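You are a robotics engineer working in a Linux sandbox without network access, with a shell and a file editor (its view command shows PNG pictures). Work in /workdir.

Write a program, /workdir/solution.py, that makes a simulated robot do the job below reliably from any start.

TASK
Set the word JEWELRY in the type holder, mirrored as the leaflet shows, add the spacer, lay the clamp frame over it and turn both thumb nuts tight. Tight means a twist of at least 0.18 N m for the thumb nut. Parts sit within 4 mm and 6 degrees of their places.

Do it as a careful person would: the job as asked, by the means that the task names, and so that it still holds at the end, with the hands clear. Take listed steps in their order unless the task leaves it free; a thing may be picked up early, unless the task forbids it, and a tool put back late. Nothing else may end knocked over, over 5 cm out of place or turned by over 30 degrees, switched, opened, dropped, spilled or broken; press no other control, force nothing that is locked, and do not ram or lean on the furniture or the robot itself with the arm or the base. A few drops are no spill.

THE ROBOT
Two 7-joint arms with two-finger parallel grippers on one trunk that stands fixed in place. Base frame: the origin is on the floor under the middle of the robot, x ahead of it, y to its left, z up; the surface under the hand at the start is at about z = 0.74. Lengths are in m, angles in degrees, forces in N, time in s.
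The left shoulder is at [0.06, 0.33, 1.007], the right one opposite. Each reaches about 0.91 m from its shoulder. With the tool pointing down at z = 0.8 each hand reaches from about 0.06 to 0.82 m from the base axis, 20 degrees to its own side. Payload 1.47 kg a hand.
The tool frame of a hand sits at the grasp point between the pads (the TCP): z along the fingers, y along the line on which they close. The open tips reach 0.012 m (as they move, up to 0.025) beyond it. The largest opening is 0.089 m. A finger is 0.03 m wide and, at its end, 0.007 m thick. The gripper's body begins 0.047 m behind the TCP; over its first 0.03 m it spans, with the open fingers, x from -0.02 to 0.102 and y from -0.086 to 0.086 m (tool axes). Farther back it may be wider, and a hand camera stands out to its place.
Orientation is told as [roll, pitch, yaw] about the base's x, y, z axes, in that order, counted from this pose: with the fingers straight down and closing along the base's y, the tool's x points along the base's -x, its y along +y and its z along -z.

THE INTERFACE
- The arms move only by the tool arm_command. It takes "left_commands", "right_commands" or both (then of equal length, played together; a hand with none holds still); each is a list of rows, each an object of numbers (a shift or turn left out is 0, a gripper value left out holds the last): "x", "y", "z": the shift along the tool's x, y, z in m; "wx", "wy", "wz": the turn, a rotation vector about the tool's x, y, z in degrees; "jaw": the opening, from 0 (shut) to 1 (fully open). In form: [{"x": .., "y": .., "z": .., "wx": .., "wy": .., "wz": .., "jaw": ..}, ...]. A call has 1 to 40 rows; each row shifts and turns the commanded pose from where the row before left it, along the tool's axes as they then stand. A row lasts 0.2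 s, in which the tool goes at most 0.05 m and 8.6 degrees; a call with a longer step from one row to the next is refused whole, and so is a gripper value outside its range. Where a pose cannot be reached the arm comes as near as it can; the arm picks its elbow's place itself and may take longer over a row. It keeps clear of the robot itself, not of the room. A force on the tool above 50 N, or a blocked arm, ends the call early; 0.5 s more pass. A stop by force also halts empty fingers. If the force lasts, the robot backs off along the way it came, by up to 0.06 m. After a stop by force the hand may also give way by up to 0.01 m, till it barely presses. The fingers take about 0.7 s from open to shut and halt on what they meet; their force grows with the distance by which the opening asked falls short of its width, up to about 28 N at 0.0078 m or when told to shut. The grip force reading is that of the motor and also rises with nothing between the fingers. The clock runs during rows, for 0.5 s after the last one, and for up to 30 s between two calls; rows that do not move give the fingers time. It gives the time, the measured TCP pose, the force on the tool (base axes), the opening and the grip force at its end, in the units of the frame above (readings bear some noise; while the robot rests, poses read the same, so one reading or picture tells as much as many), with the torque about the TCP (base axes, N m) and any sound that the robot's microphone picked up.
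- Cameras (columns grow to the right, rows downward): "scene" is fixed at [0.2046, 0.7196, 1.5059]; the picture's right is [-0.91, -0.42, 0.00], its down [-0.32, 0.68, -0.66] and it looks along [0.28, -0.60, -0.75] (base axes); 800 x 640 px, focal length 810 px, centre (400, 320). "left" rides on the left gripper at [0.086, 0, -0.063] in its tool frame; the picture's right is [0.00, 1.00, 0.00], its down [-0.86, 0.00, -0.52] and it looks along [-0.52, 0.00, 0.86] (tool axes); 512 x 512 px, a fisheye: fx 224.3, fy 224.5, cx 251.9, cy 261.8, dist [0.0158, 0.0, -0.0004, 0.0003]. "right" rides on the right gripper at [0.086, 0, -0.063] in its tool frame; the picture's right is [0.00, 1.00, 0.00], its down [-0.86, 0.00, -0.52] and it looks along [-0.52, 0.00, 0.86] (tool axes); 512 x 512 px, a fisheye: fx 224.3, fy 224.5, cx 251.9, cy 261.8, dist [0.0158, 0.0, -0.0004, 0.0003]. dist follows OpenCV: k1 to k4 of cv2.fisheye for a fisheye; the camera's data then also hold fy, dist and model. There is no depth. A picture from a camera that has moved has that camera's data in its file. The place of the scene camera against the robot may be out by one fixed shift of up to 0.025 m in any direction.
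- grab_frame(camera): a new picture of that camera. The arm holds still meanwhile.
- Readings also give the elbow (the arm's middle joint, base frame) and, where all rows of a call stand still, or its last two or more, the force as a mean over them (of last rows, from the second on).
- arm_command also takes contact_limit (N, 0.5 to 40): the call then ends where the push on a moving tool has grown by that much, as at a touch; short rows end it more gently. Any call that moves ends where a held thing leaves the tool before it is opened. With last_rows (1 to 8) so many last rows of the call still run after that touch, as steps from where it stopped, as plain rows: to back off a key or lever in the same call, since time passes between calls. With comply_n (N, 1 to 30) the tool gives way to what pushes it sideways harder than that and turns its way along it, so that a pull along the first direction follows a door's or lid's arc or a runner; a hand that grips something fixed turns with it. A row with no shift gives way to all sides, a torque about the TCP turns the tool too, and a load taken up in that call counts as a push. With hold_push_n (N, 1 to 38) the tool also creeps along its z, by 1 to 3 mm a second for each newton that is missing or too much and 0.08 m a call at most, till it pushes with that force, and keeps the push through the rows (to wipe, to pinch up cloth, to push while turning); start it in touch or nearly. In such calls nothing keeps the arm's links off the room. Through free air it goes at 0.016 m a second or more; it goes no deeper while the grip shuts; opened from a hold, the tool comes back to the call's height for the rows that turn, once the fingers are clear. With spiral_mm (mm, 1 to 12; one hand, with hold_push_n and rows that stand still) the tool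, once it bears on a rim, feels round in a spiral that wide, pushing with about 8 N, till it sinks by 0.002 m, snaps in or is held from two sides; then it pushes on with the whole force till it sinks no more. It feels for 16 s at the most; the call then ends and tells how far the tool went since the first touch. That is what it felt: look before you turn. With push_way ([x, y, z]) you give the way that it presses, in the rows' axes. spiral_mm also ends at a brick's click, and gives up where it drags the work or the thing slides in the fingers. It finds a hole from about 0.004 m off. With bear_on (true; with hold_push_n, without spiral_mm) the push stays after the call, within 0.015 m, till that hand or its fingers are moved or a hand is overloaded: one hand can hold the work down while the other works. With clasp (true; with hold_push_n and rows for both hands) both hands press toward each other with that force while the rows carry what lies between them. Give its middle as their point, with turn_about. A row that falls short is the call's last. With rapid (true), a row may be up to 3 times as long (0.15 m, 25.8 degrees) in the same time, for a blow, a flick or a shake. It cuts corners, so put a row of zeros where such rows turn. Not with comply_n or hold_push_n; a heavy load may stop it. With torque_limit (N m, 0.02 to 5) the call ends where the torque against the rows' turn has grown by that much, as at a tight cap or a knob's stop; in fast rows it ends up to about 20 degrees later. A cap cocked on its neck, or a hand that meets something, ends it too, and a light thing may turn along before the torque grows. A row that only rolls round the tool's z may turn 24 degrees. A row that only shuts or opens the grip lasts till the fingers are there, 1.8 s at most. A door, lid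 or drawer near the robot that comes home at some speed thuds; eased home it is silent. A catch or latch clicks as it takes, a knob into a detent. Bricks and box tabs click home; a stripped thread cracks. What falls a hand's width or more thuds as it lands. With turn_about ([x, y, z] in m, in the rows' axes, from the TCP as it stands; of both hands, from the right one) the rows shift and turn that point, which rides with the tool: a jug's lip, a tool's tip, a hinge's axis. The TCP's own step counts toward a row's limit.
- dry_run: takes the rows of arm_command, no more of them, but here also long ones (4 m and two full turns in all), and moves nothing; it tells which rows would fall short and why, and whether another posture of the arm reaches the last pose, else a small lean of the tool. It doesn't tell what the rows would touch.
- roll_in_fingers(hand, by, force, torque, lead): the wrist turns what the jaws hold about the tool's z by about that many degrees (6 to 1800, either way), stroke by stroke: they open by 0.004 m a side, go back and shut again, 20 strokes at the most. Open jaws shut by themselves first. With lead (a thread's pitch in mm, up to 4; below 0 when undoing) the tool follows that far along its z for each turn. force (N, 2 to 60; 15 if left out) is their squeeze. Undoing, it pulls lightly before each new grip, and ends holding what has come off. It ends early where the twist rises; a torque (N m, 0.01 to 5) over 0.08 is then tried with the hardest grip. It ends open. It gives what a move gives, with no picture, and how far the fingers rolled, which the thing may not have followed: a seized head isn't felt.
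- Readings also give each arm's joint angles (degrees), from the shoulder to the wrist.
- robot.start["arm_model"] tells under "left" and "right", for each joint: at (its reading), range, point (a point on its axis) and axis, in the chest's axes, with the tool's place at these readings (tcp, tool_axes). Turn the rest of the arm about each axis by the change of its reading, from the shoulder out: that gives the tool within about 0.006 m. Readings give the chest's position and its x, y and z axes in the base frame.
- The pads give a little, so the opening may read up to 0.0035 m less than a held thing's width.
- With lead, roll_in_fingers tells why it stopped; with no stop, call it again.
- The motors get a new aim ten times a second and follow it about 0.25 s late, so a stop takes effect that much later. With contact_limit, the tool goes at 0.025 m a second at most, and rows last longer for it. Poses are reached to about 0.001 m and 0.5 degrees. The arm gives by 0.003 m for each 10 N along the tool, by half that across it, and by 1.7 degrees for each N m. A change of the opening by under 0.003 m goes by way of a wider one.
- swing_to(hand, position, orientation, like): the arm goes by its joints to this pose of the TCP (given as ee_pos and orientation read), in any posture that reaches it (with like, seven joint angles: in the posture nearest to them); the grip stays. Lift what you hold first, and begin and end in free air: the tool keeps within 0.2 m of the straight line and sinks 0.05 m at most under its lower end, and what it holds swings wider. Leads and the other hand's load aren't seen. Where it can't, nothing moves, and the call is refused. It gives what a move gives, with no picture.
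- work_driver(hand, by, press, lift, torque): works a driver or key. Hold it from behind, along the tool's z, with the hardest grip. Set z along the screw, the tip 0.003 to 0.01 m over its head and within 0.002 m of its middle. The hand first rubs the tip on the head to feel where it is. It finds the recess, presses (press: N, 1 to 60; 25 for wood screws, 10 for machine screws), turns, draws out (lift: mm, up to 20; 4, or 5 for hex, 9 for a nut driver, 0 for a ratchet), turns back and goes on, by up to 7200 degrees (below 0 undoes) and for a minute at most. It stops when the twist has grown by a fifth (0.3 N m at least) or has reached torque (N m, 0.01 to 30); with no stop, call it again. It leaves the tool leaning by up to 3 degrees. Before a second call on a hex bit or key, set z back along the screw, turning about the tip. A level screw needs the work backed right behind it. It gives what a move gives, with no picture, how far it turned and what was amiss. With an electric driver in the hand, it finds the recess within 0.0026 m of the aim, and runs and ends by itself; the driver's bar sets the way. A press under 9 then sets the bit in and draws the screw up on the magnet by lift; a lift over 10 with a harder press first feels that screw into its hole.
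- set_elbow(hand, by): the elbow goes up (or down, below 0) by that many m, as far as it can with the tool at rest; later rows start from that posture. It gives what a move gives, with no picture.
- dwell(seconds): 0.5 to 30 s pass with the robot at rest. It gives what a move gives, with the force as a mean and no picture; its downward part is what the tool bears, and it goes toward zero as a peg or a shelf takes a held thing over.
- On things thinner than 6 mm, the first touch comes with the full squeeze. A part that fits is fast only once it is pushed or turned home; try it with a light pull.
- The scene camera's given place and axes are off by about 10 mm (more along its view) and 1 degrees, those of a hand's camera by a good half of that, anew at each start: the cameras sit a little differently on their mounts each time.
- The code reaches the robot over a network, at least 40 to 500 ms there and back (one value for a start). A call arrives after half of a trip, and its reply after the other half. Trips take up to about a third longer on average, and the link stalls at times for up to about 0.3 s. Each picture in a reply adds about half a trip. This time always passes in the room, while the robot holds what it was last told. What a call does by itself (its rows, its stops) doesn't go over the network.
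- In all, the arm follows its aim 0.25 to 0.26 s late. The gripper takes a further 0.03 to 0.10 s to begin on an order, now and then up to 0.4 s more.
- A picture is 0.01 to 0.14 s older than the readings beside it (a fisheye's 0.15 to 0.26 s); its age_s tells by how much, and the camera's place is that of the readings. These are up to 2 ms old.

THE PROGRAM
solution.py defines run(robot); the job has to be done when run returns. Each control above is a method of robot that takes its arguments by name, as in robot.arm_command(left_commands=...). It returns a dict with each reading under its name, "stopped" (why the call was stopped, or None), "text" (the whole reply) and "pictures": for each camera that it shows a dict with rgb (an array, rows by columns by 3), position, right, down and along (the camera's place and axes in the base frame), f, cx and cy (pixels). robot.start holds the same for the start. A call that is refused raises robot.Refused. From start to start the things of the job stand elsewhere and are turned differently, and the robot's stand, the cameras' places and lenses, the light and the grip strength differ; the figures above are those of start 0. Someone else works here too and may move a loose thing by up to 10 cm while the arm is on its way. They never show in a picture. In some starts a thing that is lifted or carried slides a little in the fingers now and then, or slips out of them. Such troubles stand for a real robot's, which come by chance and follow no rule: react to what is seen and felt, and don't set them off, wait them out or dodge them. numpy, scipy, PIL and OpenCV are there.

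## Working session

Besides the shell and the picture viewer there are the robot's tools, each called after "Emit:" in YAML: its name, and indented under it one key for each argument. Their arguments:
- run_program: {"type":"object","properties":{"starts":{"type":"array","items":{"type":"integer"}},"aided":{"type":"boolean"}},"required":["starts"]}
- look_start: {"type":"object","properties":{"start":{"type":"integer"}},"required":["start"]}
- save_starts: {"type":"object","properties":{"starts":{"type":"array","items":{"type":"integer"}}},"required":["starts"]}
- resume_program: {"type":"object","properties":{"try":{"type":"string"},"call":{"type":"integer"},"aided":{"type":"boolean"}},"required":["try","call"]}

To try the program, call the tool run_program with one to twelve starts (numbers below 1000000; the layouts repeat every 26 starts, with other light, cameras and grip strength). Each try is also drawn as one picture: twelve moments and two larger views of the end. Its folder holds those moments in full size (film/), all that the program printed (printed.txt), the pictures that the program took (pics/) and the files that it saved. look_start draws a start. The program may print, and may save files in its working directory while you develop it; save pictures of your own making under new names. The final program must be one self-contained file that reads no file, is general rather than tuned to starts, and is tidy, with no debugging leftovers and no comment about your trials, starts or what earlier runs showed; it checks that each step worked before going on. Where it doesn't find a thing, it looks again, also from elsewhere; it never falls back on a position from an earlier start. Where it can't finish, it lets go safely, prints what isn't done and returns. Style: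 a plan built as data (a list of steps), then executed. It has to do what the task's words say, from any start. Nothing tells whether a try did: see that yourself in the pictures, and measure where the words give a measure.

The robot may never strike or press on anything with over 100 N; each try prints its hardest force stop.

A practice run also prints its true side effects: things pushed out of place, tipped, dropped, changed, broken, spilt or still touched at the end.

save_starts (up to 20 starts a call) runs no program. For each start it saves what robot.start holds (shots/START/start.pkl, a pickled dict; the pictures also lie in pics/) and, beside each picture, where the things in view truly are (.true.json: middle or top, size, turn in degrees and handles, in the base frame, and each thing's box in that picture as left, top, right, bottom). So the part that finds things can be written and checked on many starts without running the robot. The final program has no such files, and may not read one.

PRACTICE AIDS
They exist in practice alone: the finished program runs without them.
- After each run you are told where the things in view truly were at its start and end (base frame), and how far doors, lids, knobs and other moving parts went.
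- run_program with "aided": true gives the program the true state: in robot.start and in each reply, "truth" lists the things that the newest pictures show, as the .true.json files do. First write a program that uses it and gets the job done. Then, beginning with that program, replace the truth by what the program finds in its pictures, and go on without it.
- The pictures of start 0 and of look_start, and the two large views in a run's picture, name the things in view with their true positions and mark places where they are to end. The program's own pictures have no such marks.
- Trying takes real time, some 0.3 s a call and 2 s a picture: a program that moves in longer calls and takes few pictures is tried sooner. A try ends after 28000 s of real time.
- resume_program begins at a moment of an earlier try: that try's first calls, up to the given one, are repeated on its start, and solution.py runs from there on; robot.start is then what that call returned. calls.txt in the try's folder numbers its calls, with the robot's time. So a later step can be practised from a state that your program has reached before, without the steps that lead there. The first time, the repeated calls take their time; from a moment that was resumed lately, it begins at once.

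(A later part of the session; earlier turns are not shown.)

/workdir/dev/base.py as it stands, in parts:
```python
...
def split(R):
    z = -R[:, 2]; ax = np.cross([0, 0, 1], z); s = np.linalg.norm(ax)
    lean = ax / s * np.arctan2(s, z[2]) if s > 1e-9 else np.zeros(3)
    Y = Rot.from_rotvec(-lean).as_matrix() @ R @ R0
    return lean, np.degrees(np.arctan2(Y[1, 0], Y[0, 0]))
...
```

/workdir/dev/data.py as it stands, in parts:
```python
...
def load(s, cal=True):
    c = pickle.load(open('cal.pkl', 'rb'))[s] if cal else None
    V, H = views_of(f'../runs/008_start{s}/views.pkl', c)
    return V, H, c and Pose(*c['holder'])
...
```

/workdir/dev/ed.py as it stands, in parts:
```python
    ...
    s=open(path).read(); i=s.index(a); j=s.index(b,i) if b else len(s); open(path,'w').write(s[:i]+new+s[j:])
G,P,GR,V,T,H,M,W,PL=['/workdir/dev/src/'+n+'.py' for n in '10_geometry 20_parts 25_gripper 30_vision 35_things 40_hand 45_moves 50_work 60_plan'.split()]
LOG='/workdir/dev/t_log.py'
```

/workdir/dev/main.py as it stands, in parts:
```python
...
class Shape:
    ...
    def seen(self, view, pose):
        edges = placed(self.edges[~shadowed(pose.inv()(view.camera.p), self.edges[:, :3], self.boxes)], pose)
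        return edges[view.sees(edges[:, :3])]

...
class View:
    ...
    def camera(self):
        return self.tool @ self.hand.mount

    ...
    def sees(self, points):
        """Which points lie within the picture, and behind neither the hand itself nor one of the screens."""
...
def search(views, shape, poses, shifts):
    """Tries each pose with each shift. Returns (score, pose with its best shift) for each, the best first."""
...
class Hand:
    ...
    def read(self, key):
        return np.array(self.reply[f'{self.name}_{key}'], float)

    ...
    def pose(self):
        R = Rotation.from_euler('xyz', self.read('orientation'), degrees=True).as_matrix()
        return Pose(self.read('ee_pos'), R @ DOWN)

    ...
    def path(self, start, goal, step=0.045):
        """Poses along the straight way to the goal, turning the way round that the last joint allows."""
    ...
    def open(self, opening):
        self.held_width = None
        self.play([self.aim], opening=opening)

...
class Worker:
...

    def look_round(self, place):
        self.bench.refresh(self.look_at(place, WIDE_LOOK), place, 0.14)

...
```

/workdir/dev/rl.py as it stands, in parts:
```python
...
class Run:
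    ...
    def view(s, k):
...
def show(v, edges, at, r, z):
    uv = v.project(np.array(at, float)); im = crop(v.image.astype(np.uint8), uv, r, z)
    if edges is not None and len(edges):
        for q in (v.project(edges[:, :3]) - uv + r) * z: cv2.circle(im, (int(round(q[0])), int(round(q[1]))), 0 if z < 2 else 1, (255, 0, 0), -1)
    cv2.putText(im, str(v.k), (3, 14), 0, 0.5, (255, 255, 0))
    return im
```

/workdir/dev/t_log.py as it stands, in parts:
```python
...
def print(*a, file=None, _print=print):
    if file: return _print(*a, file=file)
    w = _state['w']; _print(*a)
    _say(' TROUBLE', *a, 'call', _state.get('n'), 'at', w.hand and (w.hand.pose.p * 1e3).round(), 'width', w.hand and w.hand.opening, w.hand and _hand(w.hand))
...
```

View /tmp/a.png

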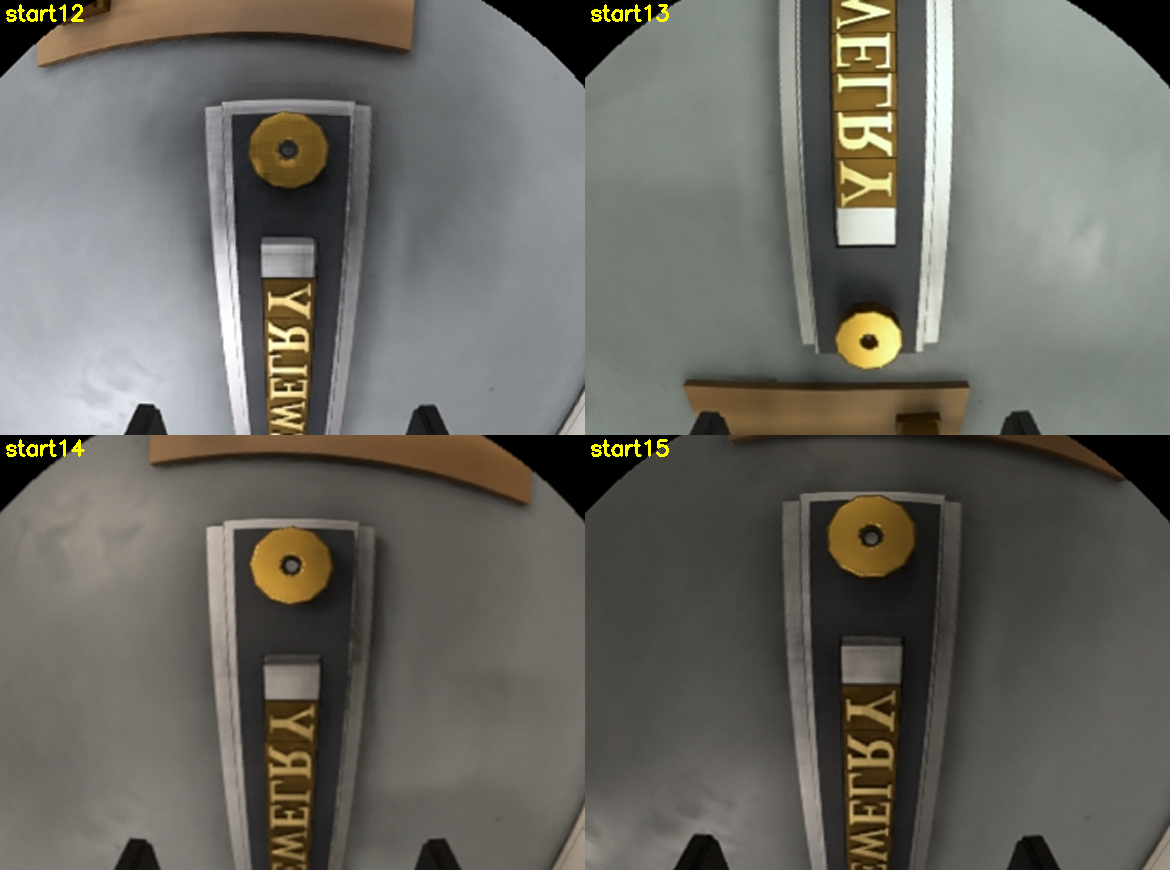

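View /tmp/b.png

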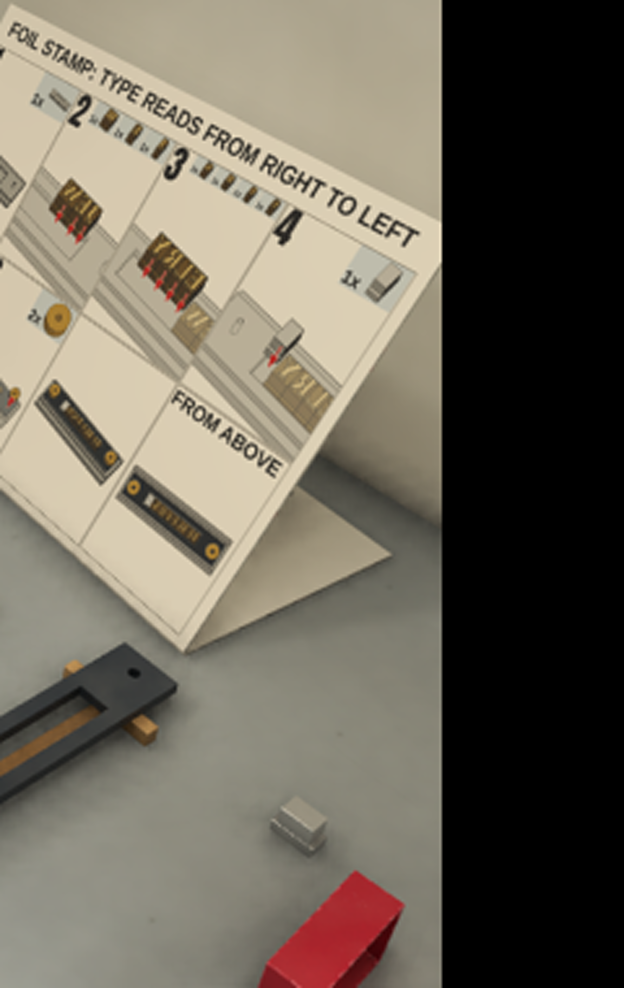

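```bash
cd /workdir/dev; cat > /tmp/s1.py <<'EOF'
import sys; sys.path.insert(0,'/workdir/dev')
from rl import *
ims=[]
for name,at in (('014_start4',[0.593,0.053,0.771]),('014_start9',[0.540,-0.099,0.770]),('014_start11',[0.559,-0.083,0.769])):
    r=Run(name); n=0
    for k,l in enumerate(r.log):
        if 'inspect' in l['tag'] and 'look_round' not in l['tag']:
            v=r.view(k)
            if np.linalg.norm(v.camera.p-at)<0.2 and v.sees(np.array([at]))[0] and l['t']>{'014_start4':380,'014_start9':140,'014_start11':180}[name]:
                ims.append(show(v,None,at,45,4)); n+=1
                if n==1: print(name,k,[t for t in v.truth if np.linalg.norm(np.subtract(t['centre'],at))<0.01])
                if n==3: break
cv2.imwrite('/tmp/a.png',np.vstack([np.hstack(ims[i:i+3]) for i in range(0,9,3)])[...,::-1])
EOF
python3 /tmp/s1.py; grep -n -B12 -A8 "finds no way" /workdir/runs/014_start8/log.txt | head -60 | cut -c1-330
```

```text
014_start4 52 [{'name': 'letter e type', 'centre': [0.593, 0.053, 0.771], 'size': [0.015, 0.027, 0.025], 'yaw': -103.0, 'tilt': 74, 'foot_top_z': [0.754, 0.788]}]
014_start9 28 [{'name': 'letter j type', 'centre': [0.54, -0.099, 0.77], 'size': [0.012, 0.027, 0.025], 'yaw': -94.0, 'tilt': 75, 'foot_top_z': [0.754, 0.786]}]
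014_start11 33 [{'name': 'letter e type', 'centre': [0.559, -0.083, 0.769], 'size': [0.015, 0.027, 0.025], 'yaw': -179.0, 'tilt': 90, 'foot_top_z': [0.761, 0.776]}]
94- 554.0  inspect letter L -> letter L m0.79 at [477.5 -97.1 752.5] y134 t0 | true off [-0.5  0.1 -0.5] dy-0 t0 view 66
95- 554.0  pick right w20.9 gap5.0 grip [-10.2   0.   35.1] wind 73 -> -56 pitch 0 -> 0
96- 566.4   settled [ 0.1  0.3  0.  -0.1  0.  -0. ]
97- 572.4   picked letter L m0.79 at [477.1 -96.6 752.5] y135 t0 width 21.0 hold err [0.7 0.  0.1] F[-1.2  0.5 -0.4] J[ 44  18 -16 126   9  37  67]
98- 577.9   hold kept [0.  0.  0.4] | true off [-0.2  1.2  0.5] dy-0 t1 view 68
99- 580.4   settled [ 0.1 -0.2 -0.1 -0.2 -0.1  0.2]
100- 583.7   felt True [-11.2   0.5  13.4] r[ 0.1 -0.2  0.2] F[ 0.4 -0.6 -0.1] J[ 29  43   6  85  -6  52 -53]
101- 588.4   felt True [-6.1 -0.2 13.8] r[ 0.1 -0.2  0.2] F[ 0.6  1.7 -1. ] J[ 29  42   6  86  -6  52 -53]
102- 593.9  checked 5 holder [583.8   0.4] -90.0 [([0.584, 0.0], -90.0)] | true off [-0.8 -0.3 -0.5] dy-0 t0 view 69
103- 593.9 STEP set the letter R at place 6 call 258
104- 605.9  inspect letter R -> letter R m0.83 at [426.  172.2 752.5] y41 t0 | true off [-0.  -0.2 -0.5] dy0 t0 view 71
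105- 605.9  pick left w20.9 gap5.0 grip [-8.6  0.  35.1] wind 65 -> -60 pitch 0 -> 0
106: 605.9  TROUBLE Trying again: the left hand finds no way. call 263 at [425. 222. 835.] width 0.0887 F[0.2 0.5 0.6] J[  36   23  -25  113 -167  -47    7]
107- 605.9 STEP set the letter R at place 6 call 263
108- 613.8  inspect letter R -> letter R m0.81 at [425.9 172.3 752.5] y41 t0 | true off [ 0.1 -0.3 -0.5] dy0 t0 view 73
109- 613.8  pick left w20.9 gap5.0 grip [-8.6  0.  35.1] wind 65 -> -60 pitch 0 -> 0
110: 613.8  TROUBLE Trying again: the left hand finds no way. call 267 at [428. 222. 834.] width 0.0887 F[-0.3  0.  -0.4] J[  39   24  -29  112 -164  -48    4]
111- 613.8 STEP set the letter R at place 6 call 267
112- 621.8  inspect letter R -> letter R m0.82 at [425.9 172.2 752.5] y41 t0 | true off [ 0.1 -0.2 -0.5] dy0 t0 view 75
113- 621.8  pick left w20.9 gap5.0 grip [-8.6  0.  35.1] wind 65 -> -60 pitch 0 -> 0
114: 621.8  TROUBLE Trying again: the left hand finds no way. call 271 at [426. 221. 835.] width 0.0887 F[-0.2  1.   0.3] J[  40   24  -30  113 -164  -48    5]
115- 621.8 STEP set the letter R at place 6 call 271
116- 629.8  inspect letter R -> letter R m0.81 at [425.9 172.2 752.5] y40 t0 | true off [ 0.1 -0.2 -0.5] dy1 t0 view 77
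117- 629.8  pick left w20.9 gap5.0 grip [-8.6  0.  35.1] wind 64 -> -60 pitch 0 -> 0
118: 629.8  TROUBLE Trying again: the left hand finds no way. call 275 at [425. 223. 833.] width 0.0887 F[ 0.4 -0.6  0.5] J[  41   24  -31  113 -164  -47    5]
119- 629.8 STEP set the letter R at place 6 call 275
120- 637.9  inspect letter R -> letter R m0.82 at [425.9 172.1 752.5] y41 t0 | true off [ 0.1 -0.1 -0.5] dy0 t0 view 79
121- 637.9  pick left w20.9 gap5.0 grip [-8.6  0.  35.1] wind 65 -> -60 pitch 0 -> 0
122: 637.9  TROUBLE Trying again: the left hand finds no way. call 279 at [425. 220. 835.] width 0.0887 F[ 0.6 -0.4 -0.2] J[  41   24  -31  113 -163  -48    4]
123- 637.9 STEP set the letter R at place 6 call 279
124- 645.7  inspect letter R -> letter R m0.81 at [425.8 172.2 752.5] y41 t0 | true off [ 0.2 -0.2 -0.5] dy0 t0 view 81
125- 645.7  pick left w20.9 gap5.0 grip [-8.6  0.  35.1] wind 65 -> -60 pitch 0 -> 0
126: 645.7  TROUBLE Trying again: the left hand finds no way. call 283 at [428. 221. 835.] width 0.0887 F[-0.6 -0.1  0.1] J[  41   24  -32  112 -163  -48    3]
127- 645.7 STEP set the letter R at place 6 call 283
128- 653.8  inspect letter R -> letter R m0.83 at [425.9 172.2 752.5] y41 t0 | true off [ 0.1 -0.2 -0.5] dy0 t0 view 83
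129- 653.8  pick left w20.9 gap5.0 grip [-8.6  0.  35.1] wind 65 -> -60 pitch 0 -> 0
130: 653.8  TROUBLE Trying again: the left hand finds no way. call 287 at [426. 220. 833.] width 0.0887 F[-0.2 -0.4 -0.7] J[  42   24  -32  112 -163  -48    4]
131- 653.8 STEP set the letter R at place 6 call 287
132- 661.5  inspect letter R -> letter R m0.81 at [425.8 172.2 752.5] y41 t0 | true off [ 0.2 -0.2 -0.5] dy0 t0 view 85
133- 661.5  pick left w20.9 gap5.0 grip [-8.6  0.  35.1] wind 65 -> -60 pitch 0 -> 0
134: 661.5  TROUBLE Trying again: the left hand finds no way. call 291 at [425. 222. 835.] width 0.0887 F[-0.3 -0.1 -0.2] J[  40   24  -30  113 -164  -48    5]
135- 661.5 STEP set the letter R at place 6 call 291
136- 669.7  inspect letter R -> letter R m0.81 at [425.8 172.3 752.5] y41 t0 | true off [ 0.2 -0.3 -0.5] dy0 t0 view 87
137- 669.7  pick left w20.9 gap5.0 grip [-8.6  0.  35.1] wind 65 -> -60 pitch 0 -> 0
138: 669.7  TROUBLE Trying again: the left hand finds no way. call 295 at [425. 223. 834.] width 0.0887 F[ 0.3  0.8 -0.1] J[  40   23  -31  113 -164  -47    4]
139- 669.7 STEP set the letter R at place 6 call 295
140- 677.8  inspect letter R -> letter R m0.83 at [425.8 172.2 752.5] y40 t0 | true off [ 0.2 -0.2 -0.5] dy1 t0 view 89
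141- 677.8  pick left w20.9 gap5.0 grip [-8.6  0.  35.1] wind 64 -> -60 pitch 0 -> 0
142: 677.8  TROUBLE Trying again: the left hand finds no way. call 299 at [424. 222. 836.] width 0.0887 F[-0.6  0.3 -0.3] J[  41   24  -31  113 -164  -48    4]
143- 677.8 STEP set the letter R at place 6 call 299
144- 685.6  inspect letter R -> letter R m0.81 at [425.8 172.3 752.5] y41 t0 | true off [ 0.2 -0.3 -0.5] dy0 t0 view 91
145- 685.6  pick left w20.9 gap5.0 grip [-8.6  0.  35.1] wind 64 -> -60 pitch 0 -> 0
146: 685.6  TROUBLE Trying again: the left hand finds no way. call 303 at [427. 222. 835.] width 0.0887 F[0.4 0.2 0.1] J[  41   24  -32  113 -163  -48    3]
147- 685.6 STEP set the letter R at place 6 call 303
148- 693.5  inspect letter R -> letter R m0.82 at [426.  172.3 752.5] y41 t0 | true off [ 0.  -0.3 -0.5] dy0 t0 view 93
149- 693.5  pick left w20.9 gap5.0 grip [-8.6  0.  35.1] wind 65 -> -60 pitch 0 -> 0
150: 693.5  TROUBLE Trying again: the left hand finds no way. call 307 at [423. 220. 834.] width 0.0887 F[0.6 0.2 0.8] J[  42   24  -32  113 -163  -48    4]
151- 693.5 STEP set the letter R at place 6 call 307
152- 701.2  inspect letter R -> letter R m0.81 at [425.9 172.3 752.5] y41 t0 | true off [ 0.1 -0.3 -0.5] dy0 t0 view 95
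153- 701.2  pick left w20.9 gap5.0 grip [-8.6  0.  35.1] wind 65 -> -60 pitch 0 -> 0
```

View /tmp/a.png

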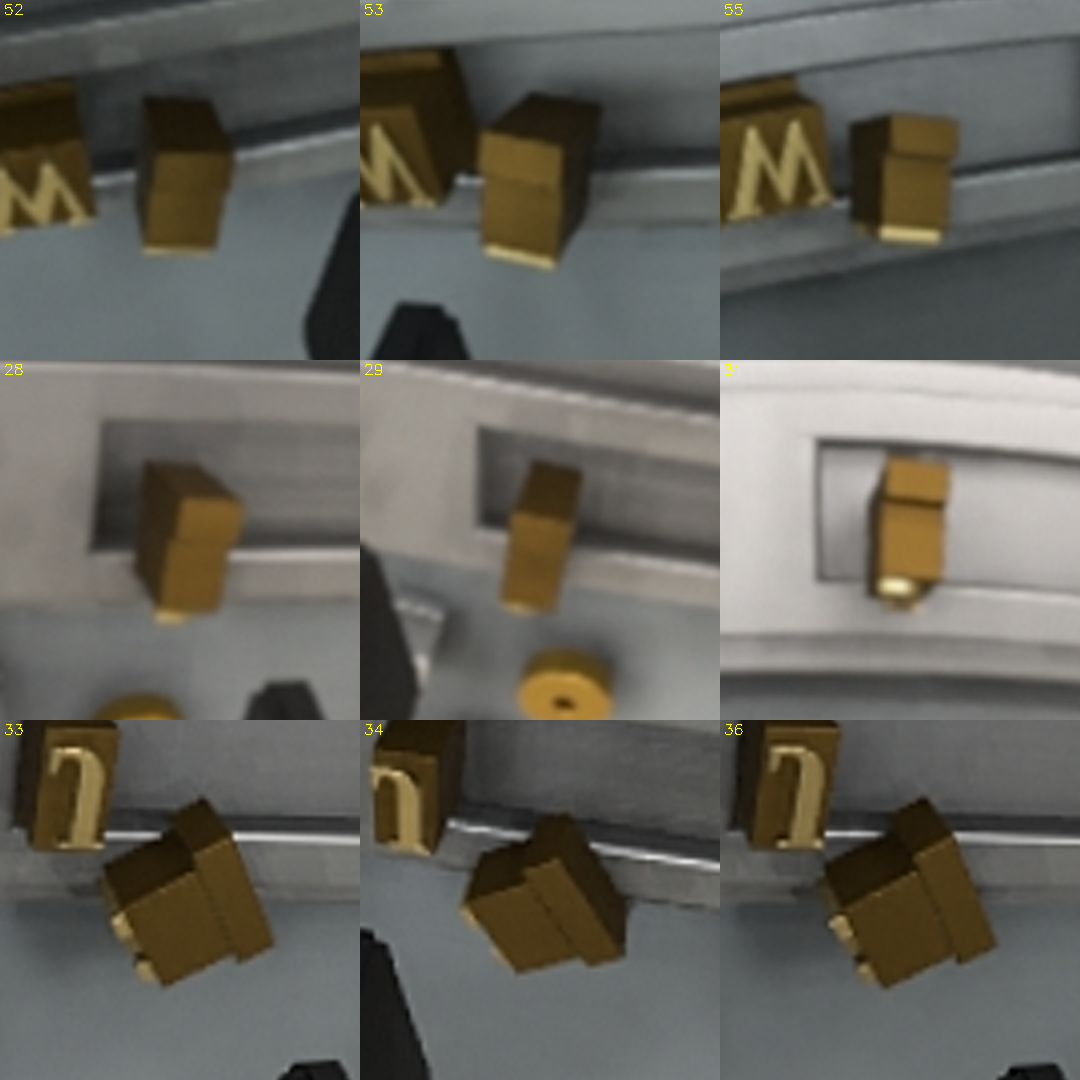

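```bash
cd /workdir/dev; sed -n '/FORCED/,+22p' ../runs/014_start11/log.txt | cut -c1-250 | head -40; grep -n "" ../runs/014_start11/calls.txt | sed -n '98,108p' | cut -c1-260; echo; grep -E "left|J\[" ../runs/014_start8/log.txt | grep -oE "^ *[0-9.]+ +[a-zA-Z]+|J\[.*\]|pick (left|right).*" | paste -s | fold -w 200 | head -30
```

```text
 166.5  FORCED DROP letter E [29.2 -7.8 60.1] r[ 0.1 -0.1 -8.8]
 168.8  TROUBLE Trying again: the part has slipped out of the fingers. call 80 at [528. -69. 834.] width 0.0 F[-0.5  0.7  0. ] J[ 18  39  29  89 -21  57 -46]
 170.0  WIDE LOOK
 181.9    noted letter E m0.74 at [559.1 -83.3 768.2] y-16 t90 | true off [-0.1  0.3  0.8] dy-163 t90
 190.9  checked 1 holder [533.9 -49.8] -89.9 [([0.534, -0.05], -90.0)] | true off [ 0.1 -0.1 -0.5] dy-0 t0 view 32
 190.9 STEP set the letter E at place 2 call 91
 201.3  inspect letter E -> letter E m0.75 at [559.9 -82.7 768.2] y-35 t90 | true off [-0.9 -0.3  0.8] dy-144 t90 view 34
 201.3  RESTAGE letter E m0.75 at [559.9 -82.7 768.2] y-35 t90 1
 201.3  pick right w20.9 gap5.0 grip [-21.1   0.   24.5] wind -97 -> 0 pitch 0 -> 0
 212.3   settled [-0.6 -0.4 -0.1  0.1 -0.2 -0.2]
 216.8  TROUBLE Trying again: the fingers did not get hold of the letter E. call 104 at [566. -94. 809.] width 0.0309 F[ 0.8  0.5 -0.2] J[ 23  28   2 107  -1  45 -98]
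 216.8 STEP set the letter E at place 2 call 104
 222.6  inspect letter E -> letter P m0.74 at [559.4 -82.8 768.7] y2 t90 | true off [ 64.6 262.8  -8.7] dy-91 t0 view 37
 222.6  RESTAGE letter P m0.74 at [559.4 -82.8 768.7] y2 t90 1
 222.6  pick right w20.9 gap5.0 grip [-19.1   0.   24.5] wind -97 -> 0 pitch 0 -> 0
 232.6   settled [-0.2  0.4 -0.3  0.   0.   0.3]
 236.8  TROUBLE Trying again: the fingers did not get hold of the letter P. call 115 at [566. -93. 809.] width 0.0313 F[-0.1 -0.1 -0.5] J[ 22  28   3 107  -2  46 -97]
 236.8 STEP set the letter E at place 2 call 115
 242.5  inspect letter P -> letter E m0.76 at [559.9 -82.6 768.2] y-57 t90 | true off [-0.9 -0.4  0.8] dy-125 t90 view 40
 249.7  checked 1 holder [533.9 -49.8] -89.9 [([0.534, -0.05], -90.0)] | true off [-0.9 -0.1 -0.5] dy-0 t0 view 41
 249.7 STEP set the letter E at place 2 call 121
 256.4  inspect letter E -> letter P m0.76 at [559.2 -82.9 768.7] y-41 t90 | true off [ 64.8 262.9  -8.7] dy-48 t0 view 43
 256.4  RESTAGE letter P m0.76 at [559.2 -82.9 768.7] y-41 t90 1
98:98 148.0 s dry_run
99:99 150.1 s arm_command
100:100 150.2 s grab_frame
101:101 151.0 s dry_run
102:102 155.2 s arm_command
103:103 155.3 s grab_frame
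104:104 156.7 s arm_command
105:105 158.9 s arm_command
106:106 160.0 s arm_command
107:107 161.9 s arm_command
108:108 162.1 s dry_run

   0.0  swing	J[ 105  -42  -81  105  -42   84 -148]	   3.2  swing	J[  72  -13  -42  123  -10   67 -146]	  76.0  swing	J[ 53 -40 -59 130 -35  76 -80]	 126.8  pick	 138.2   picked	J[  39  
 -6  -14  157   -3   29 -112]	 145.5  TROUBLE	J[ 42  39 -13  86  10  57 -59]	 176.2  pick	 194.2   picked	J[ 43  52 -20  71  27  86  17]	 206.1   felt	J[  91   40  -42  126  172   37 -147]	
 214.8  swing	J[ 104   28 -131  132   22   70 -129]	 241.9   picked	J[ 29  17   0 127   0  36 -16]	 254.3   felt	J[ 24  36   4  98  -3  47 -60]	 258.8   felt	J[ 24  35   4  99  -3  46 -61]	
 275.4  pick	 291.9   picked	J[ 36  36 -29  99  21  50  42]	 306.6   felt	J[ 36  44  -2  83   2  53 -56]	 310.3   felt	J[ 36  44  -2  83   1  53 -56]	 345.2   picked	J[28 56 -1 68 -1 42  8]	
 355.9   felt	J[ 26  17   3 140  -1   8   0]	 382.3   picked	J[ 20  18   9 126  -4  36 -88]	 394.6   felt	J[ 26  39   5  92  -4  49 -57]	 398.7   felt	J[ 26  39   5  93  -4  49 -58]	 428.8  
 picked	J[ 35  59 -12  56  12  66  37]	 440.2   felt	J[ 28  41   6  87  -4  52 -55]	 441.9   pressed	J[ 28  42   6  87  -5  52 -55]	 445.4   felt	J[ 28  42   6  88  -5  51 -55]	 462.8  
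pick	 474.4   picked	J[  13   47   14   78  -12   56 -148]	 481.5  TROUBLE	J[ 36  40   1  82   0  58 -56]	 512.5  pick	 528.2   picked	J[43 42 -6 84  5 69  1]	 538.8   felt	J[ 28  48  20 13
3   5 -59 -17]	 572.4   picked	J[ 44  18 -16 126   9  37  67]	 583.7   felt	J[ 29  43   6  85  -6  52 -53]	 588.4   felt	J[ 29  42   6  86  -6  52 -53]	 605.9  pick	 605.9  TROUBLE	J[  36  
 23  -25  113 -167  -47    7]	 613.8  pick	 613.8  TROUBLE	J[  39   24  -29  112 -164  -48    4]	 621.8  pick	 621.8  TROUBLE	J[  40   24  -30  113 -164  -48    5]	 629.8  pick	 629.8  
TROUBLE	J[  41   24  -31  113 -164  -47    5]	 637.9  pick	 637.9  TROUBLE	J[  41   24  -31  113 -163  -48    4]	 645.7  pick	 645.7  TROUBLE	J[  41   24  -32  112 -163  -48    3]	 653.8  
pick	 653.8  TROUBLE	J[  42   24  -32  112 -163  -48    4]	 661.5  pick	 661.5  TROUBLE	J[  40   24  -30  113 -164  -48    5]	 669.7  pick	 669.7  TROUBLE	J[  40   23  -31  113 -164  -47 
   4]	 677.8  pick	 677.8  TROUBLE	J[  41   24  -31  113 -164  -48    4]	 685.6  pick	 685.6  TROUBLE	J[  41   24  -32  113 -163  -48    3]	 693.5  pick	 693.5  TROUBLE	J[  42   24  -32
  113 -163  -48    4]	 701.2  pick	 701.2  TROUBLE	J[  42   24  -33  112 -163  -49    3]	 709.2  pick	 709.2  TROUBLE	J[  42   24  -33  113 -162  -48    2]	 717.3  pick	 717.3  TROUBLE	
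J[  42   24  -33  113 -162  -48    2]	 725.4  pick	 725.4  TROUBLE	J[  43   24  -34  113 -162  -48    3]	 733.4  pick	 733.4  TROUBLE	J[  41   24  -32  113 -163  -48    3]	 741.3  pick	
 741.3  TROUBLE	J[  41   24  -32  113 -163  -48    3]	 749.1  pick	 749.1  TROUBLE	J[  42   24  -33  113 -163  -48    3]	 757.1  pick	 757.1  TROUBLE	J[  42   24  -33  113 -162  -48    3]	
 764.7  pick	 764.7  TROUBLE	J[  43   24  -34  113 -162  -48    3]	 772.6  pick	 772.6  TROUBLE	J[  43   24  -34  112 -162  -48    3]	 780.3  pick	 780.3  TROUBLE	J[  42   24  -32  113 -1
64  -48    4]	 788.0  pick	 788.0  TROUBLE	J[  42   24  -32  113 -163  -48    4]	 796.1  pick	 796.1  TROUBLE	J[  42   24  -32  113 -163  -48    4]	 803.7  pick	 803.7  TROUBLE	J[  42  
 24  -33  113 -163  -48    3]	 811.7  pick	 811.7  TROUBLE	J[  42   24  -33  113 -162  -48    2]	 819.5  pick	 819.5  TROUBLE	J[  43   24  -34  113 -162  -48    2]	 827.0  pick	 827.0  
TROUBLE	J[  43   25  -34  113 -162  -48    3]	 834.9  pick	 834.9  TROUBLE	J[  41   24  -32  112 -163  -48    4]	 842.5  pick	 842.5  TROUBLE	J[  42   24  -32  113 -163  -48    3]	 850.6  
pick	 850.6  TROUBLE	J[  42   24  -33  113 -163  -48    3]	 858.4  pick	 858.4  TROUBLE	J[  43   24  -33  112 -162  -48    3]	 866.5  pick	 866.5  TROUBLE	J[  43   24  -34  113 -162  -48 
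   3]	 874.3  pick	 874.3  TROUBLE	J[  43   24  -34  113 -162  -48    2]	 882.3  pick	 882.3  TROUBLE	J[  41   24  -32  112 -163  -48    4]	 890.3  pick	 890.3  TROUBLE	J[  42   24  -32
  112 -163  -48    3]	 898.1  pick	 898.1  TROUBLE	J[  42   24  -33  112 -163  -48    3]	 906.0  pick	 906.0  TROUBLE	J[  42   24  -33  113 -162  -48    3]	 914.0  pick	 914.0  TROUBLE	
J[  43   24  -34  113 -162  -48    3]	 922.1  pick	 922.1  TROUBLE	J[  43   24  -34  113 -162  -48    2]	 930.1  pick	 930.1  TROUBLE	J[  43   24  -34  113 -161  -48    2]	 938.0  pick	
 938.0  TROUBLE	J[  42   24  -33  113 -163  -48    4]	 945.8  pick	 945.8  TROUBLE	J[  42   24  -33  113 -163  -48    3]	 953.8  pick	 953.8  TROUBLE	J[  43   24  -34  113 -162  -48    3]	
 961.9  pick	 961.9  TROUBLE	J[  43   24  -34  114 -162  -48    2]	 970.1  pick	 970.1  TROUBLE	J[  43   25  -34  112 -162  -48    2]	 977.9  pick	 977.9  TROUBLE	J[  42   23  -32  113 -1
64  -48    4]	 985.5  pick	 985.5  TROUBLE	J[  42   24  -32  113 -163  -48    4]	 993.2  pick	 993.2  TROUBLE	J[  42   24  -33  113 -163  -48    4]	1000.9  pick	1000.9  TROUBLE	J[  43  
 24  -33  113 -162  -48    3]	1008.7  pick	1008.7  TROUBLE	J[  43   25  -34  112 -162  -48    3]	1016.5  pick	1016.5  TROUBLE	J[  43   24  -34  113 -162  -48    2]	1024.6  pick	1024.6  
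TROUBLE	J[  43   25  -34  113 -162  -48    2]	1032.3  pick	1032.3  TROUBLE	J[  42   24  -33  113 -163  -48    4]	1040.2  pick	1040.2  TROUBLE	J[  42   24  -33  113 -163  -48    3]	1048.3  
pick	1048.3  TROUBLE	J[  42   24  -33  113 -162  -48    3]	1056.6  pick	1056.6  TROUBLE	J[  43   24  -34  113 -162  -48    3]	1065.1  pick	1065.1  TROUBLE	J[  43   24  -34  113 -162  -48 
   2]	1072.9  pick	1072.9  TROUBLE	J[  43   24  -34  113 -162  -48    2]	1081.0  pick	1081.0  TROUBLE	J[  42   24  -33  113 -163  -48    4]	1089.1  pick	1089.1  TROUBLE	J[  42   24  -33
```

```bash
cd /workdir/dev; awk '$2>208 && $2<218' ../runs/014_start11/calls.txt | paste -s; cat > /tmp/s2.py <<'EOF'
import sys; sys.path.insert(0,'/workdir/dev')
from rl import *
r=Run('014_start8')
for k,l in enumerate(r.log[:75]):
    if k>30 and l['hand']=='left' or k in (40,50,60,69): print(k,round(l['t']),l['hand'],l['tag'][-3:],np.round(l['last']['left_joint angles']), np.array(l['last']['left_ee_pos']))
r=Run('014_start11')
v=r.view(35); print(v.l['tag'], v.tool.p, v.opening)
t=[t for t in v.loose if np.linalg.norm(t.middle-[0.559,-0.083,0.769])<0.01][0]
ims=[show(r.view(k),t.shape.seen(r.view(k),t.pose),t.middle,70,3) for k in (33,34,35)]
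cv2.imwrite('/tmp/a.png',np.hstack(ims)[...,::-1]); print(t.pose.R)
EOF
python3 /tmp/s2.py; sed -n '/ 176.2 /,/ 241.9 /p' ../runs/014_start8/log.txt | cut -c1-220
```

```text
137 208.3 s arm_command	138 208.5 s grab_frame	139 209.8 s arm_command	140 211.1 s arm_command	141 212.3 s arm_command	142 214.5 s arm_command	143 215.3 s arm_command	144 216.8 s arm_command	145 217.1 s dry_run
36 272 left ['perform', 'inspect', 'look_at'] [   7.   28.    8.  103.   -5.   50. -156.] [0.61 0.18 0.83]
37 275 left ['perform', 'inspect', 'look_at'] [   1.   28.    6.  102.   -4.   50. -158.] [0.63 0.27 0.83]
38 284 left ['perform', 'pick'] [ 36.  36. -29.  99.  22.  50.  41.] [0.63 0.22 0.81]
39 297 left ['perform', 'check_hold'] [ 35.  41.  -0.  81.  -0.  58. -55.] [ 0.58 -0.04  0.83]
40 316 left ['perform', 'check_holder'] [ 31.  33.  -2.  93.   1.  53. -61.] [0.58 0.03 0.84]
41 321 left ['perform', 'inspect', 'look_at'] [  22.   57.   17.   55.  -16.   64. -154.] [ 0.68 -0.03  0.84]
42 324 left ['perform', 'inspect', 'look_at'] [  15.   57.   16.   56.  -15.   63. -154.] [0.72 0.05 0.83]
50 412 right ['perform', 'inspect', 'look_at'] [ -13.  -18.   -6.  133.   -2.   65. -108.] [0.42 0.46 0.98]
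54 460 left ['perform', 'inspect', 'look_at'] [  15.   38.   16.   88.  -12.   56. -153.] [0.61 0.05 0.83]
55 463 left ['perform', 'inspect', 'look_at'] [   8.   37.   14.   88.  -10.   56. -154.] [0.65 0.13 0.83]
56 466 left ['perform', 'pick'] [  12.   46.   14.   80.  -12.   56. -148.] [0.66 0.08 0.8 ]
57 488 left ['look_at'] [  22.   31.   21.   92.  -12.   60. -152.] [ 0.53 -0.04  0.88]
58 491 left ['look_at'] [  29.   54.   18.   54.  -16.   70. -153.] [ 0.62 -0.1   0.88]
59 494 left ['look_at'] [  18.   52.   16.   56.  -14.   69. -154.] [0.69 0.02 0.88]
60 497 left ['look_at'] [  12.   30.   16.   92.  -10.   59. -154.] [0.6  0.08 0.88]
61 504 left ['check_holder'] [ 26.  31.   1.  96.  -1.  52. -62.] [0.58 0.06 0.84]
62 510 left ['perform', 'inspect', 'look_at'] [  21.   23.   25.  112.  -13.   48. -151.] [ 0.44 -0.04  0.84]
63 512 left ['perform', 'inspect', 'look_at'] [  14.   22.   22.  113.  -11.   46. -153.] [0.5  0.03 0.83]
64 521 left ['perform', 'restage', 'pick'] [43. 44. -6. 83.  6. 69.  1.] [ 0.5  -0.03  0.78]
69 594 right ['perform', 'check_holder'] [  -7.   12.  -15.  100. -176.  -68.   67.] [0.42 0.46 0.98]
70 603 left ['perform', 'inspect', 'look_at'] [  36.   21.   -7.  113. -176.  -46.   17.] [0.39 0.14 0.84]
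71 606 left ['perform', 'inspect', 'look_at'] [  36.   23.  -25.  113. -167.  -47.    7.] [0.42 0.22 0.84]
72 611 left ['perform', 'inspect', 'look_at'] [  50.   23.  -25.  113. -167.  -47.    8.] [0.39 0.14 0.84]
73 614 left ['perform', 'inspect', 'look_at'] [  39.   24.  -29.  112. -164.  -48.    4.] [0.43 0.22 0.83]
74 619 left ['perform', 'inspect', 'look_at'] [  50.   23.  -25.  112. -167.  -48.    8.] [0.39 0.14 0.84]
['perform', 'restage', 'pick'] [ 0.57 -0.09  0.81] 0.0309
[[ 0.    0.84  0.54]
 [-0.    0.54 -0.84]
 [-1.    0.    0.  ]]
 176.2  inspect letter J -> letter J m0.79 at [511.3   4.3 752.2] y90 t101 | true off [-0.3 -0.3 -0.2] dy-180 t101 view 29
 176.2  RESTAGE letter J m0.79 at [511.3   4.3 752.2] y90 t101 2
 176.2  pick left w11.5 gap5.0 grip [ 0.  22.2 18.5] wind 34 -> 0 pitch -26 -> 60
 188.4   settled [-0.3  0.   0.6  0.2  0.3  0.1]
 194.2   picked letter J m0.79 at [509.7   4.3 752.2] y88 t101 width 11.8 hold err [-0.8  0.   0.4] F[ 0.6 -0.4 -0.6] J[ 43  52 -20  71  27  86  17]
 206.1   felt True [  97.1 -106.6    1.7] r[ 14.2  -6.1 -45.5] F[-0.4 -0.2  1.6] J[  91   40  -42  126  172   37 -147]
 209.1 STEP set the letter J at place 1 call 84
 214.8  swing left F[-0.1  0.2 -0.6] J[ 104   28 -131  132   22   70 -129]
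 225.6  inspect letter J -> letter J m0.76 at [478.8 -97.6 752.5] y-136 t0 | true off [ 0.2 -0.4  0.5] dy-0 t0 view 32
 225.6  pick right w20.9 gap5.0 grip [ 0.   0.  35.1] wind -15 -> -62 pitch 0 -> 0
 236.0   settled [ 0.1 -0.7 -0.5 -0.1  0.1  0.2]
 241.9   picked letter J m0.76 at [478.6 -97.7 752.5] y-135 t0 width 21.0 hold err [1.9 0.  0. ] F[-0.4  0.4 -1.1] J[ 29  17   0 127   0  36 -16]
```

View /tmp/a.png

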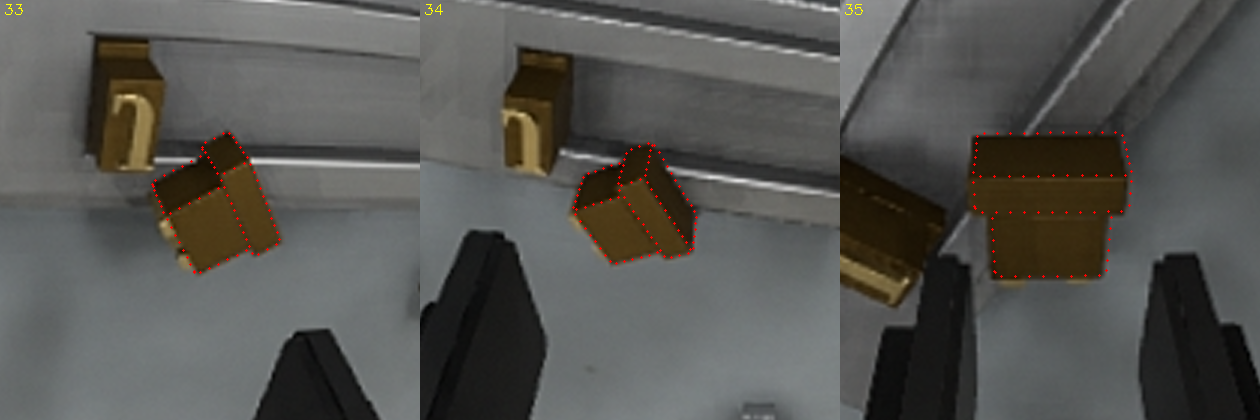

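```bash
cd /workdir/dev; cat > /tmp/s3.py <<'EOF'
import re,glob,numpy as np
for f in sorted(glob.glob('/workdir/runs/01[0-4]_*/log.txt')):
    L=open(f).read().split('\n'); H=None; last=''; flips=[]
    for i,l in enumerate(L):
        m=re.search(r' holder \[\s*([-\d.]+)\s+([-\d.]+)',l)
        if m: H=np.array([float(m[1]),float(m[2])])
        if 'picked' in l: last=l
        m=re.search(r'J\[(.*)\]',l)
        if m:
            J=np.array(m[1].split(),float)
            if (abs(J[4])>90 or J[5]<15) and len(flips)<5: flips.append((l.split()[0],l.split()[1],J[[2,4,5,6]].astype(int).tolist()))
        if 'slipped' in l and 'FORCED' not in L[i-1]:
            p=np.array(re.search(r'at \[(.*?)\]',l)[1].split(),float)
            q=re.search(r'picked (.*?) m.*? at \[(.*?)\]',last)
            nxt=[x for x in L[i:i+6] if 'noted' in x][:1]
            print(f[14:-8], 'SLIP',q[1],'from',np.array(q[2].split(),float)[:2].round()-H.round(),'dt %.1f'%(float(l.split()[0])-float(last.split()[0])),'hand',p[:2]-H.round(),p[2], re.search(r'at \[.*?\] y\S+ t\d+',nxt[0])[0] if nxt else '')
    if flips: print(f[14:-8],'   FLIP',flips)
EOF
python3 /tmp/s3.py; python3 -c "
import pickle; s=pickle.load(open('/workdir/shots/0/start.pkl','rb')); m=s['arm_model']['left']; print([j['range'] for j in m['joints']] if 'joints' in m else m)"
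```

```text
010_start1    FLIP [('240.4', 'felt', [3, -5, 12, 4]), ('243.0', 'felt', [3, -5, 12, 4])]
010_start10    FLIP [('141.4', 'felt', [7, 21, -11, -19]), ('144.2', 'felt', [8, 20, -13, -19]), ('990.4', 'picked', [31, -116, 59, 158]), ('1035.4', 'picked', [-14, -2, -81, 10])]
010_start3 SLIP letter E from [181. 208.] dt 4.5 hand [-136.   71.] 833.0 at [456.7 143.6 752.5] y147 t0
010_start3    FLIP [('213.3', 'felt', [7, -66, -2, 56]), ('215.5', 'felt', [2, -70, -4, 61]), ('361.3', 'picked', [-25, -4, -69, 19]), ('361.3', 'TROUBLE', [-25, -4, -69, 19]), ('361.3', 'TROUBLE', [-25, -4, -69, 19])]
010_start6 SLIP letter L from [-42. 326.] dt 2.4 hand [-58. 214.] 835.0 at [646.7 349.8 760.2] y-116 t101
010_start6    FLIP [('342.2', 'picked', [15, 124, 30, -155])]
{'at': [50.75, -33.8, -27.83, 124.69, -15.08, 86.09, -151.87], 'range': [[-175.0, 175.0], [-116.0, 118.0], [-175.0, 175.0], [-3.0, 181.0], [-175.0, 175.0], [-95.0, 178.0], [-175.0, 175.0]], 'point': [[0.06, 0.33, 0.0], [0.06, 0.33, 0.0], [-0.0431, 0.4562, 0.2435], [0.0003, 0.4419, 0.2693], [0.3157, 0.2962, 0.3205], [0.3157, 0.2962, 0.3205], [0.3827, 0.2604, 0.2235]], 'axis': [[0.0, 0.0, -1.0], [0.7744, 0.6327, 0.0], [0.352, -0.4308, -0.831], [0.4393, 0.86, -0.2597], [-0.8799, 0.4702, 0.0684], [0.4713, 0.882, -0.0002], [0.0002, 0.0001, 1.0]], 'slides': [False, False, False, False, False, False, False], 'tcp': [0.3826, 0.2604, 0.0737], 'tool_axes': [[-1.0, -0.0003, 0.0002], [-0.0003, 1.0, -0.0001], [-0.0002, -0.0001, -1.0]]}Traceback (most recent call last):
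  File "/tmp/s3.py", line 16, in <module>
    print(f[14:-8], 'SLIP',q[1],'from',np.array(q[2].split(),float)[:2].round()-H.round(),'dt %.1f'%(float(l.split()[0])-float(last.split()[0])),'hand',p[:2]-H.round(),p[2], re.search(r'at \[.*?\] y\S+ t\d+',nxt[0])[0] if nxt else '')
                           ~^^^
TypeError: 'NoneType' object is not subscriptable
```

```bash
cd /workdir/dev; sed -i "s/if 'slipped' in l and 'FORCED' not in L\[i-1\]:/if 'slipped' in l and 'FORCED' not in L[i-1] and ' m' in last and re.search(r'picked (.*?) m.*? at \\\\[(.*?)\\\\]',last):/" /tmp/s3.py; python3 /tmp/s3.py 2>&1 | tail -n +8 | cut -c1-230
```

```text
013_start10 SLIP letter E from [100. -50.] dt 2.3 hand [ 18. -36.] 836.0 at [631.3 -74.7 747.2] y36 t90
013_start10    FLIP [('257.8', 'felt', [-36, 32, -8, 15]), ('257.8', 'picked', [-36, 32, -8, 15]), ('715.4', 'felt', [33, -126, 55, 162]), ('715.4', 'picked', [33, -126, 55, 162])]
013_start18 SLIP letter J from [-114.  164.] dt 3.3 hand [-27.  -4.] 835.0 at [490.7 128.6 752.5] y-46 t0
013_start18    FLIP [('274.0', 'felt', [2, -32, -5, 25]), ('274.0', 'picked', [2, -32, -5, 25]), ('431.1', 'felt', [7, -9, 10, 7])]
013_start20    FLIP [('209.6', 'felt', [134, 42, -32, 36]), ('209.6', 'picked', [134, 42, -32, 36])]
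013_start3 SLIP letter J from [ 83. 207.] dt 2.4 hand [47. 89.] 834.0 at [589.4 209.6 752.5] y-100 t0
013_start3 SLIP letter W from [207. 329.] dt 2.0 hand [166. 264.] 834.0 at [729.9 381.9 752.5] y-92 t0
013_start3 SLIP letter Y from [ 50. 353.] dt 4.8 hand [ 0. 48.] 835.0 at [465.5 121.9 752.5] y125 t0
013_start6 SLIP letter E from [  14. -155.] dt 2.2 hand [   5. -123.] 833.0 at [ 624.  -120.4  747.2] y-145 t90
013_start6 SLIP letter E from [-116. -109.] dt 48.8 hand [-165.  -45.] 795.0 
013_start6    FLIP [('326.4', 'felt', [2, 5, -58, -1]), ('326.4', 'picked', [2, 5, -58, -1]), ('379.7', 'felt', [-5, 7, 12, -6]), ('409.0', 'felt', [35, 7, -72, -28]), ('409.0', 'picked', [35, 7, -72, -28])]
013_start7    FLIP [('311.4', 'felt', [-23, 0, -81, 18]), ('311.4', 'picked', [-23, 0, -81, 18])]
014_start8    FLIP [('206.1', 'felt', [-42, 172, 37, -147]), ('355.9', 'felt', [3, -1, 8, 0]), ('538.8', 'felt', [20, 5, -59, -17]), ('605.9', 'TROUBLE', [-25, -167, -47, 7]), ('613.8', 'TROUBLE', [-29, -164, -48, 4])]
```

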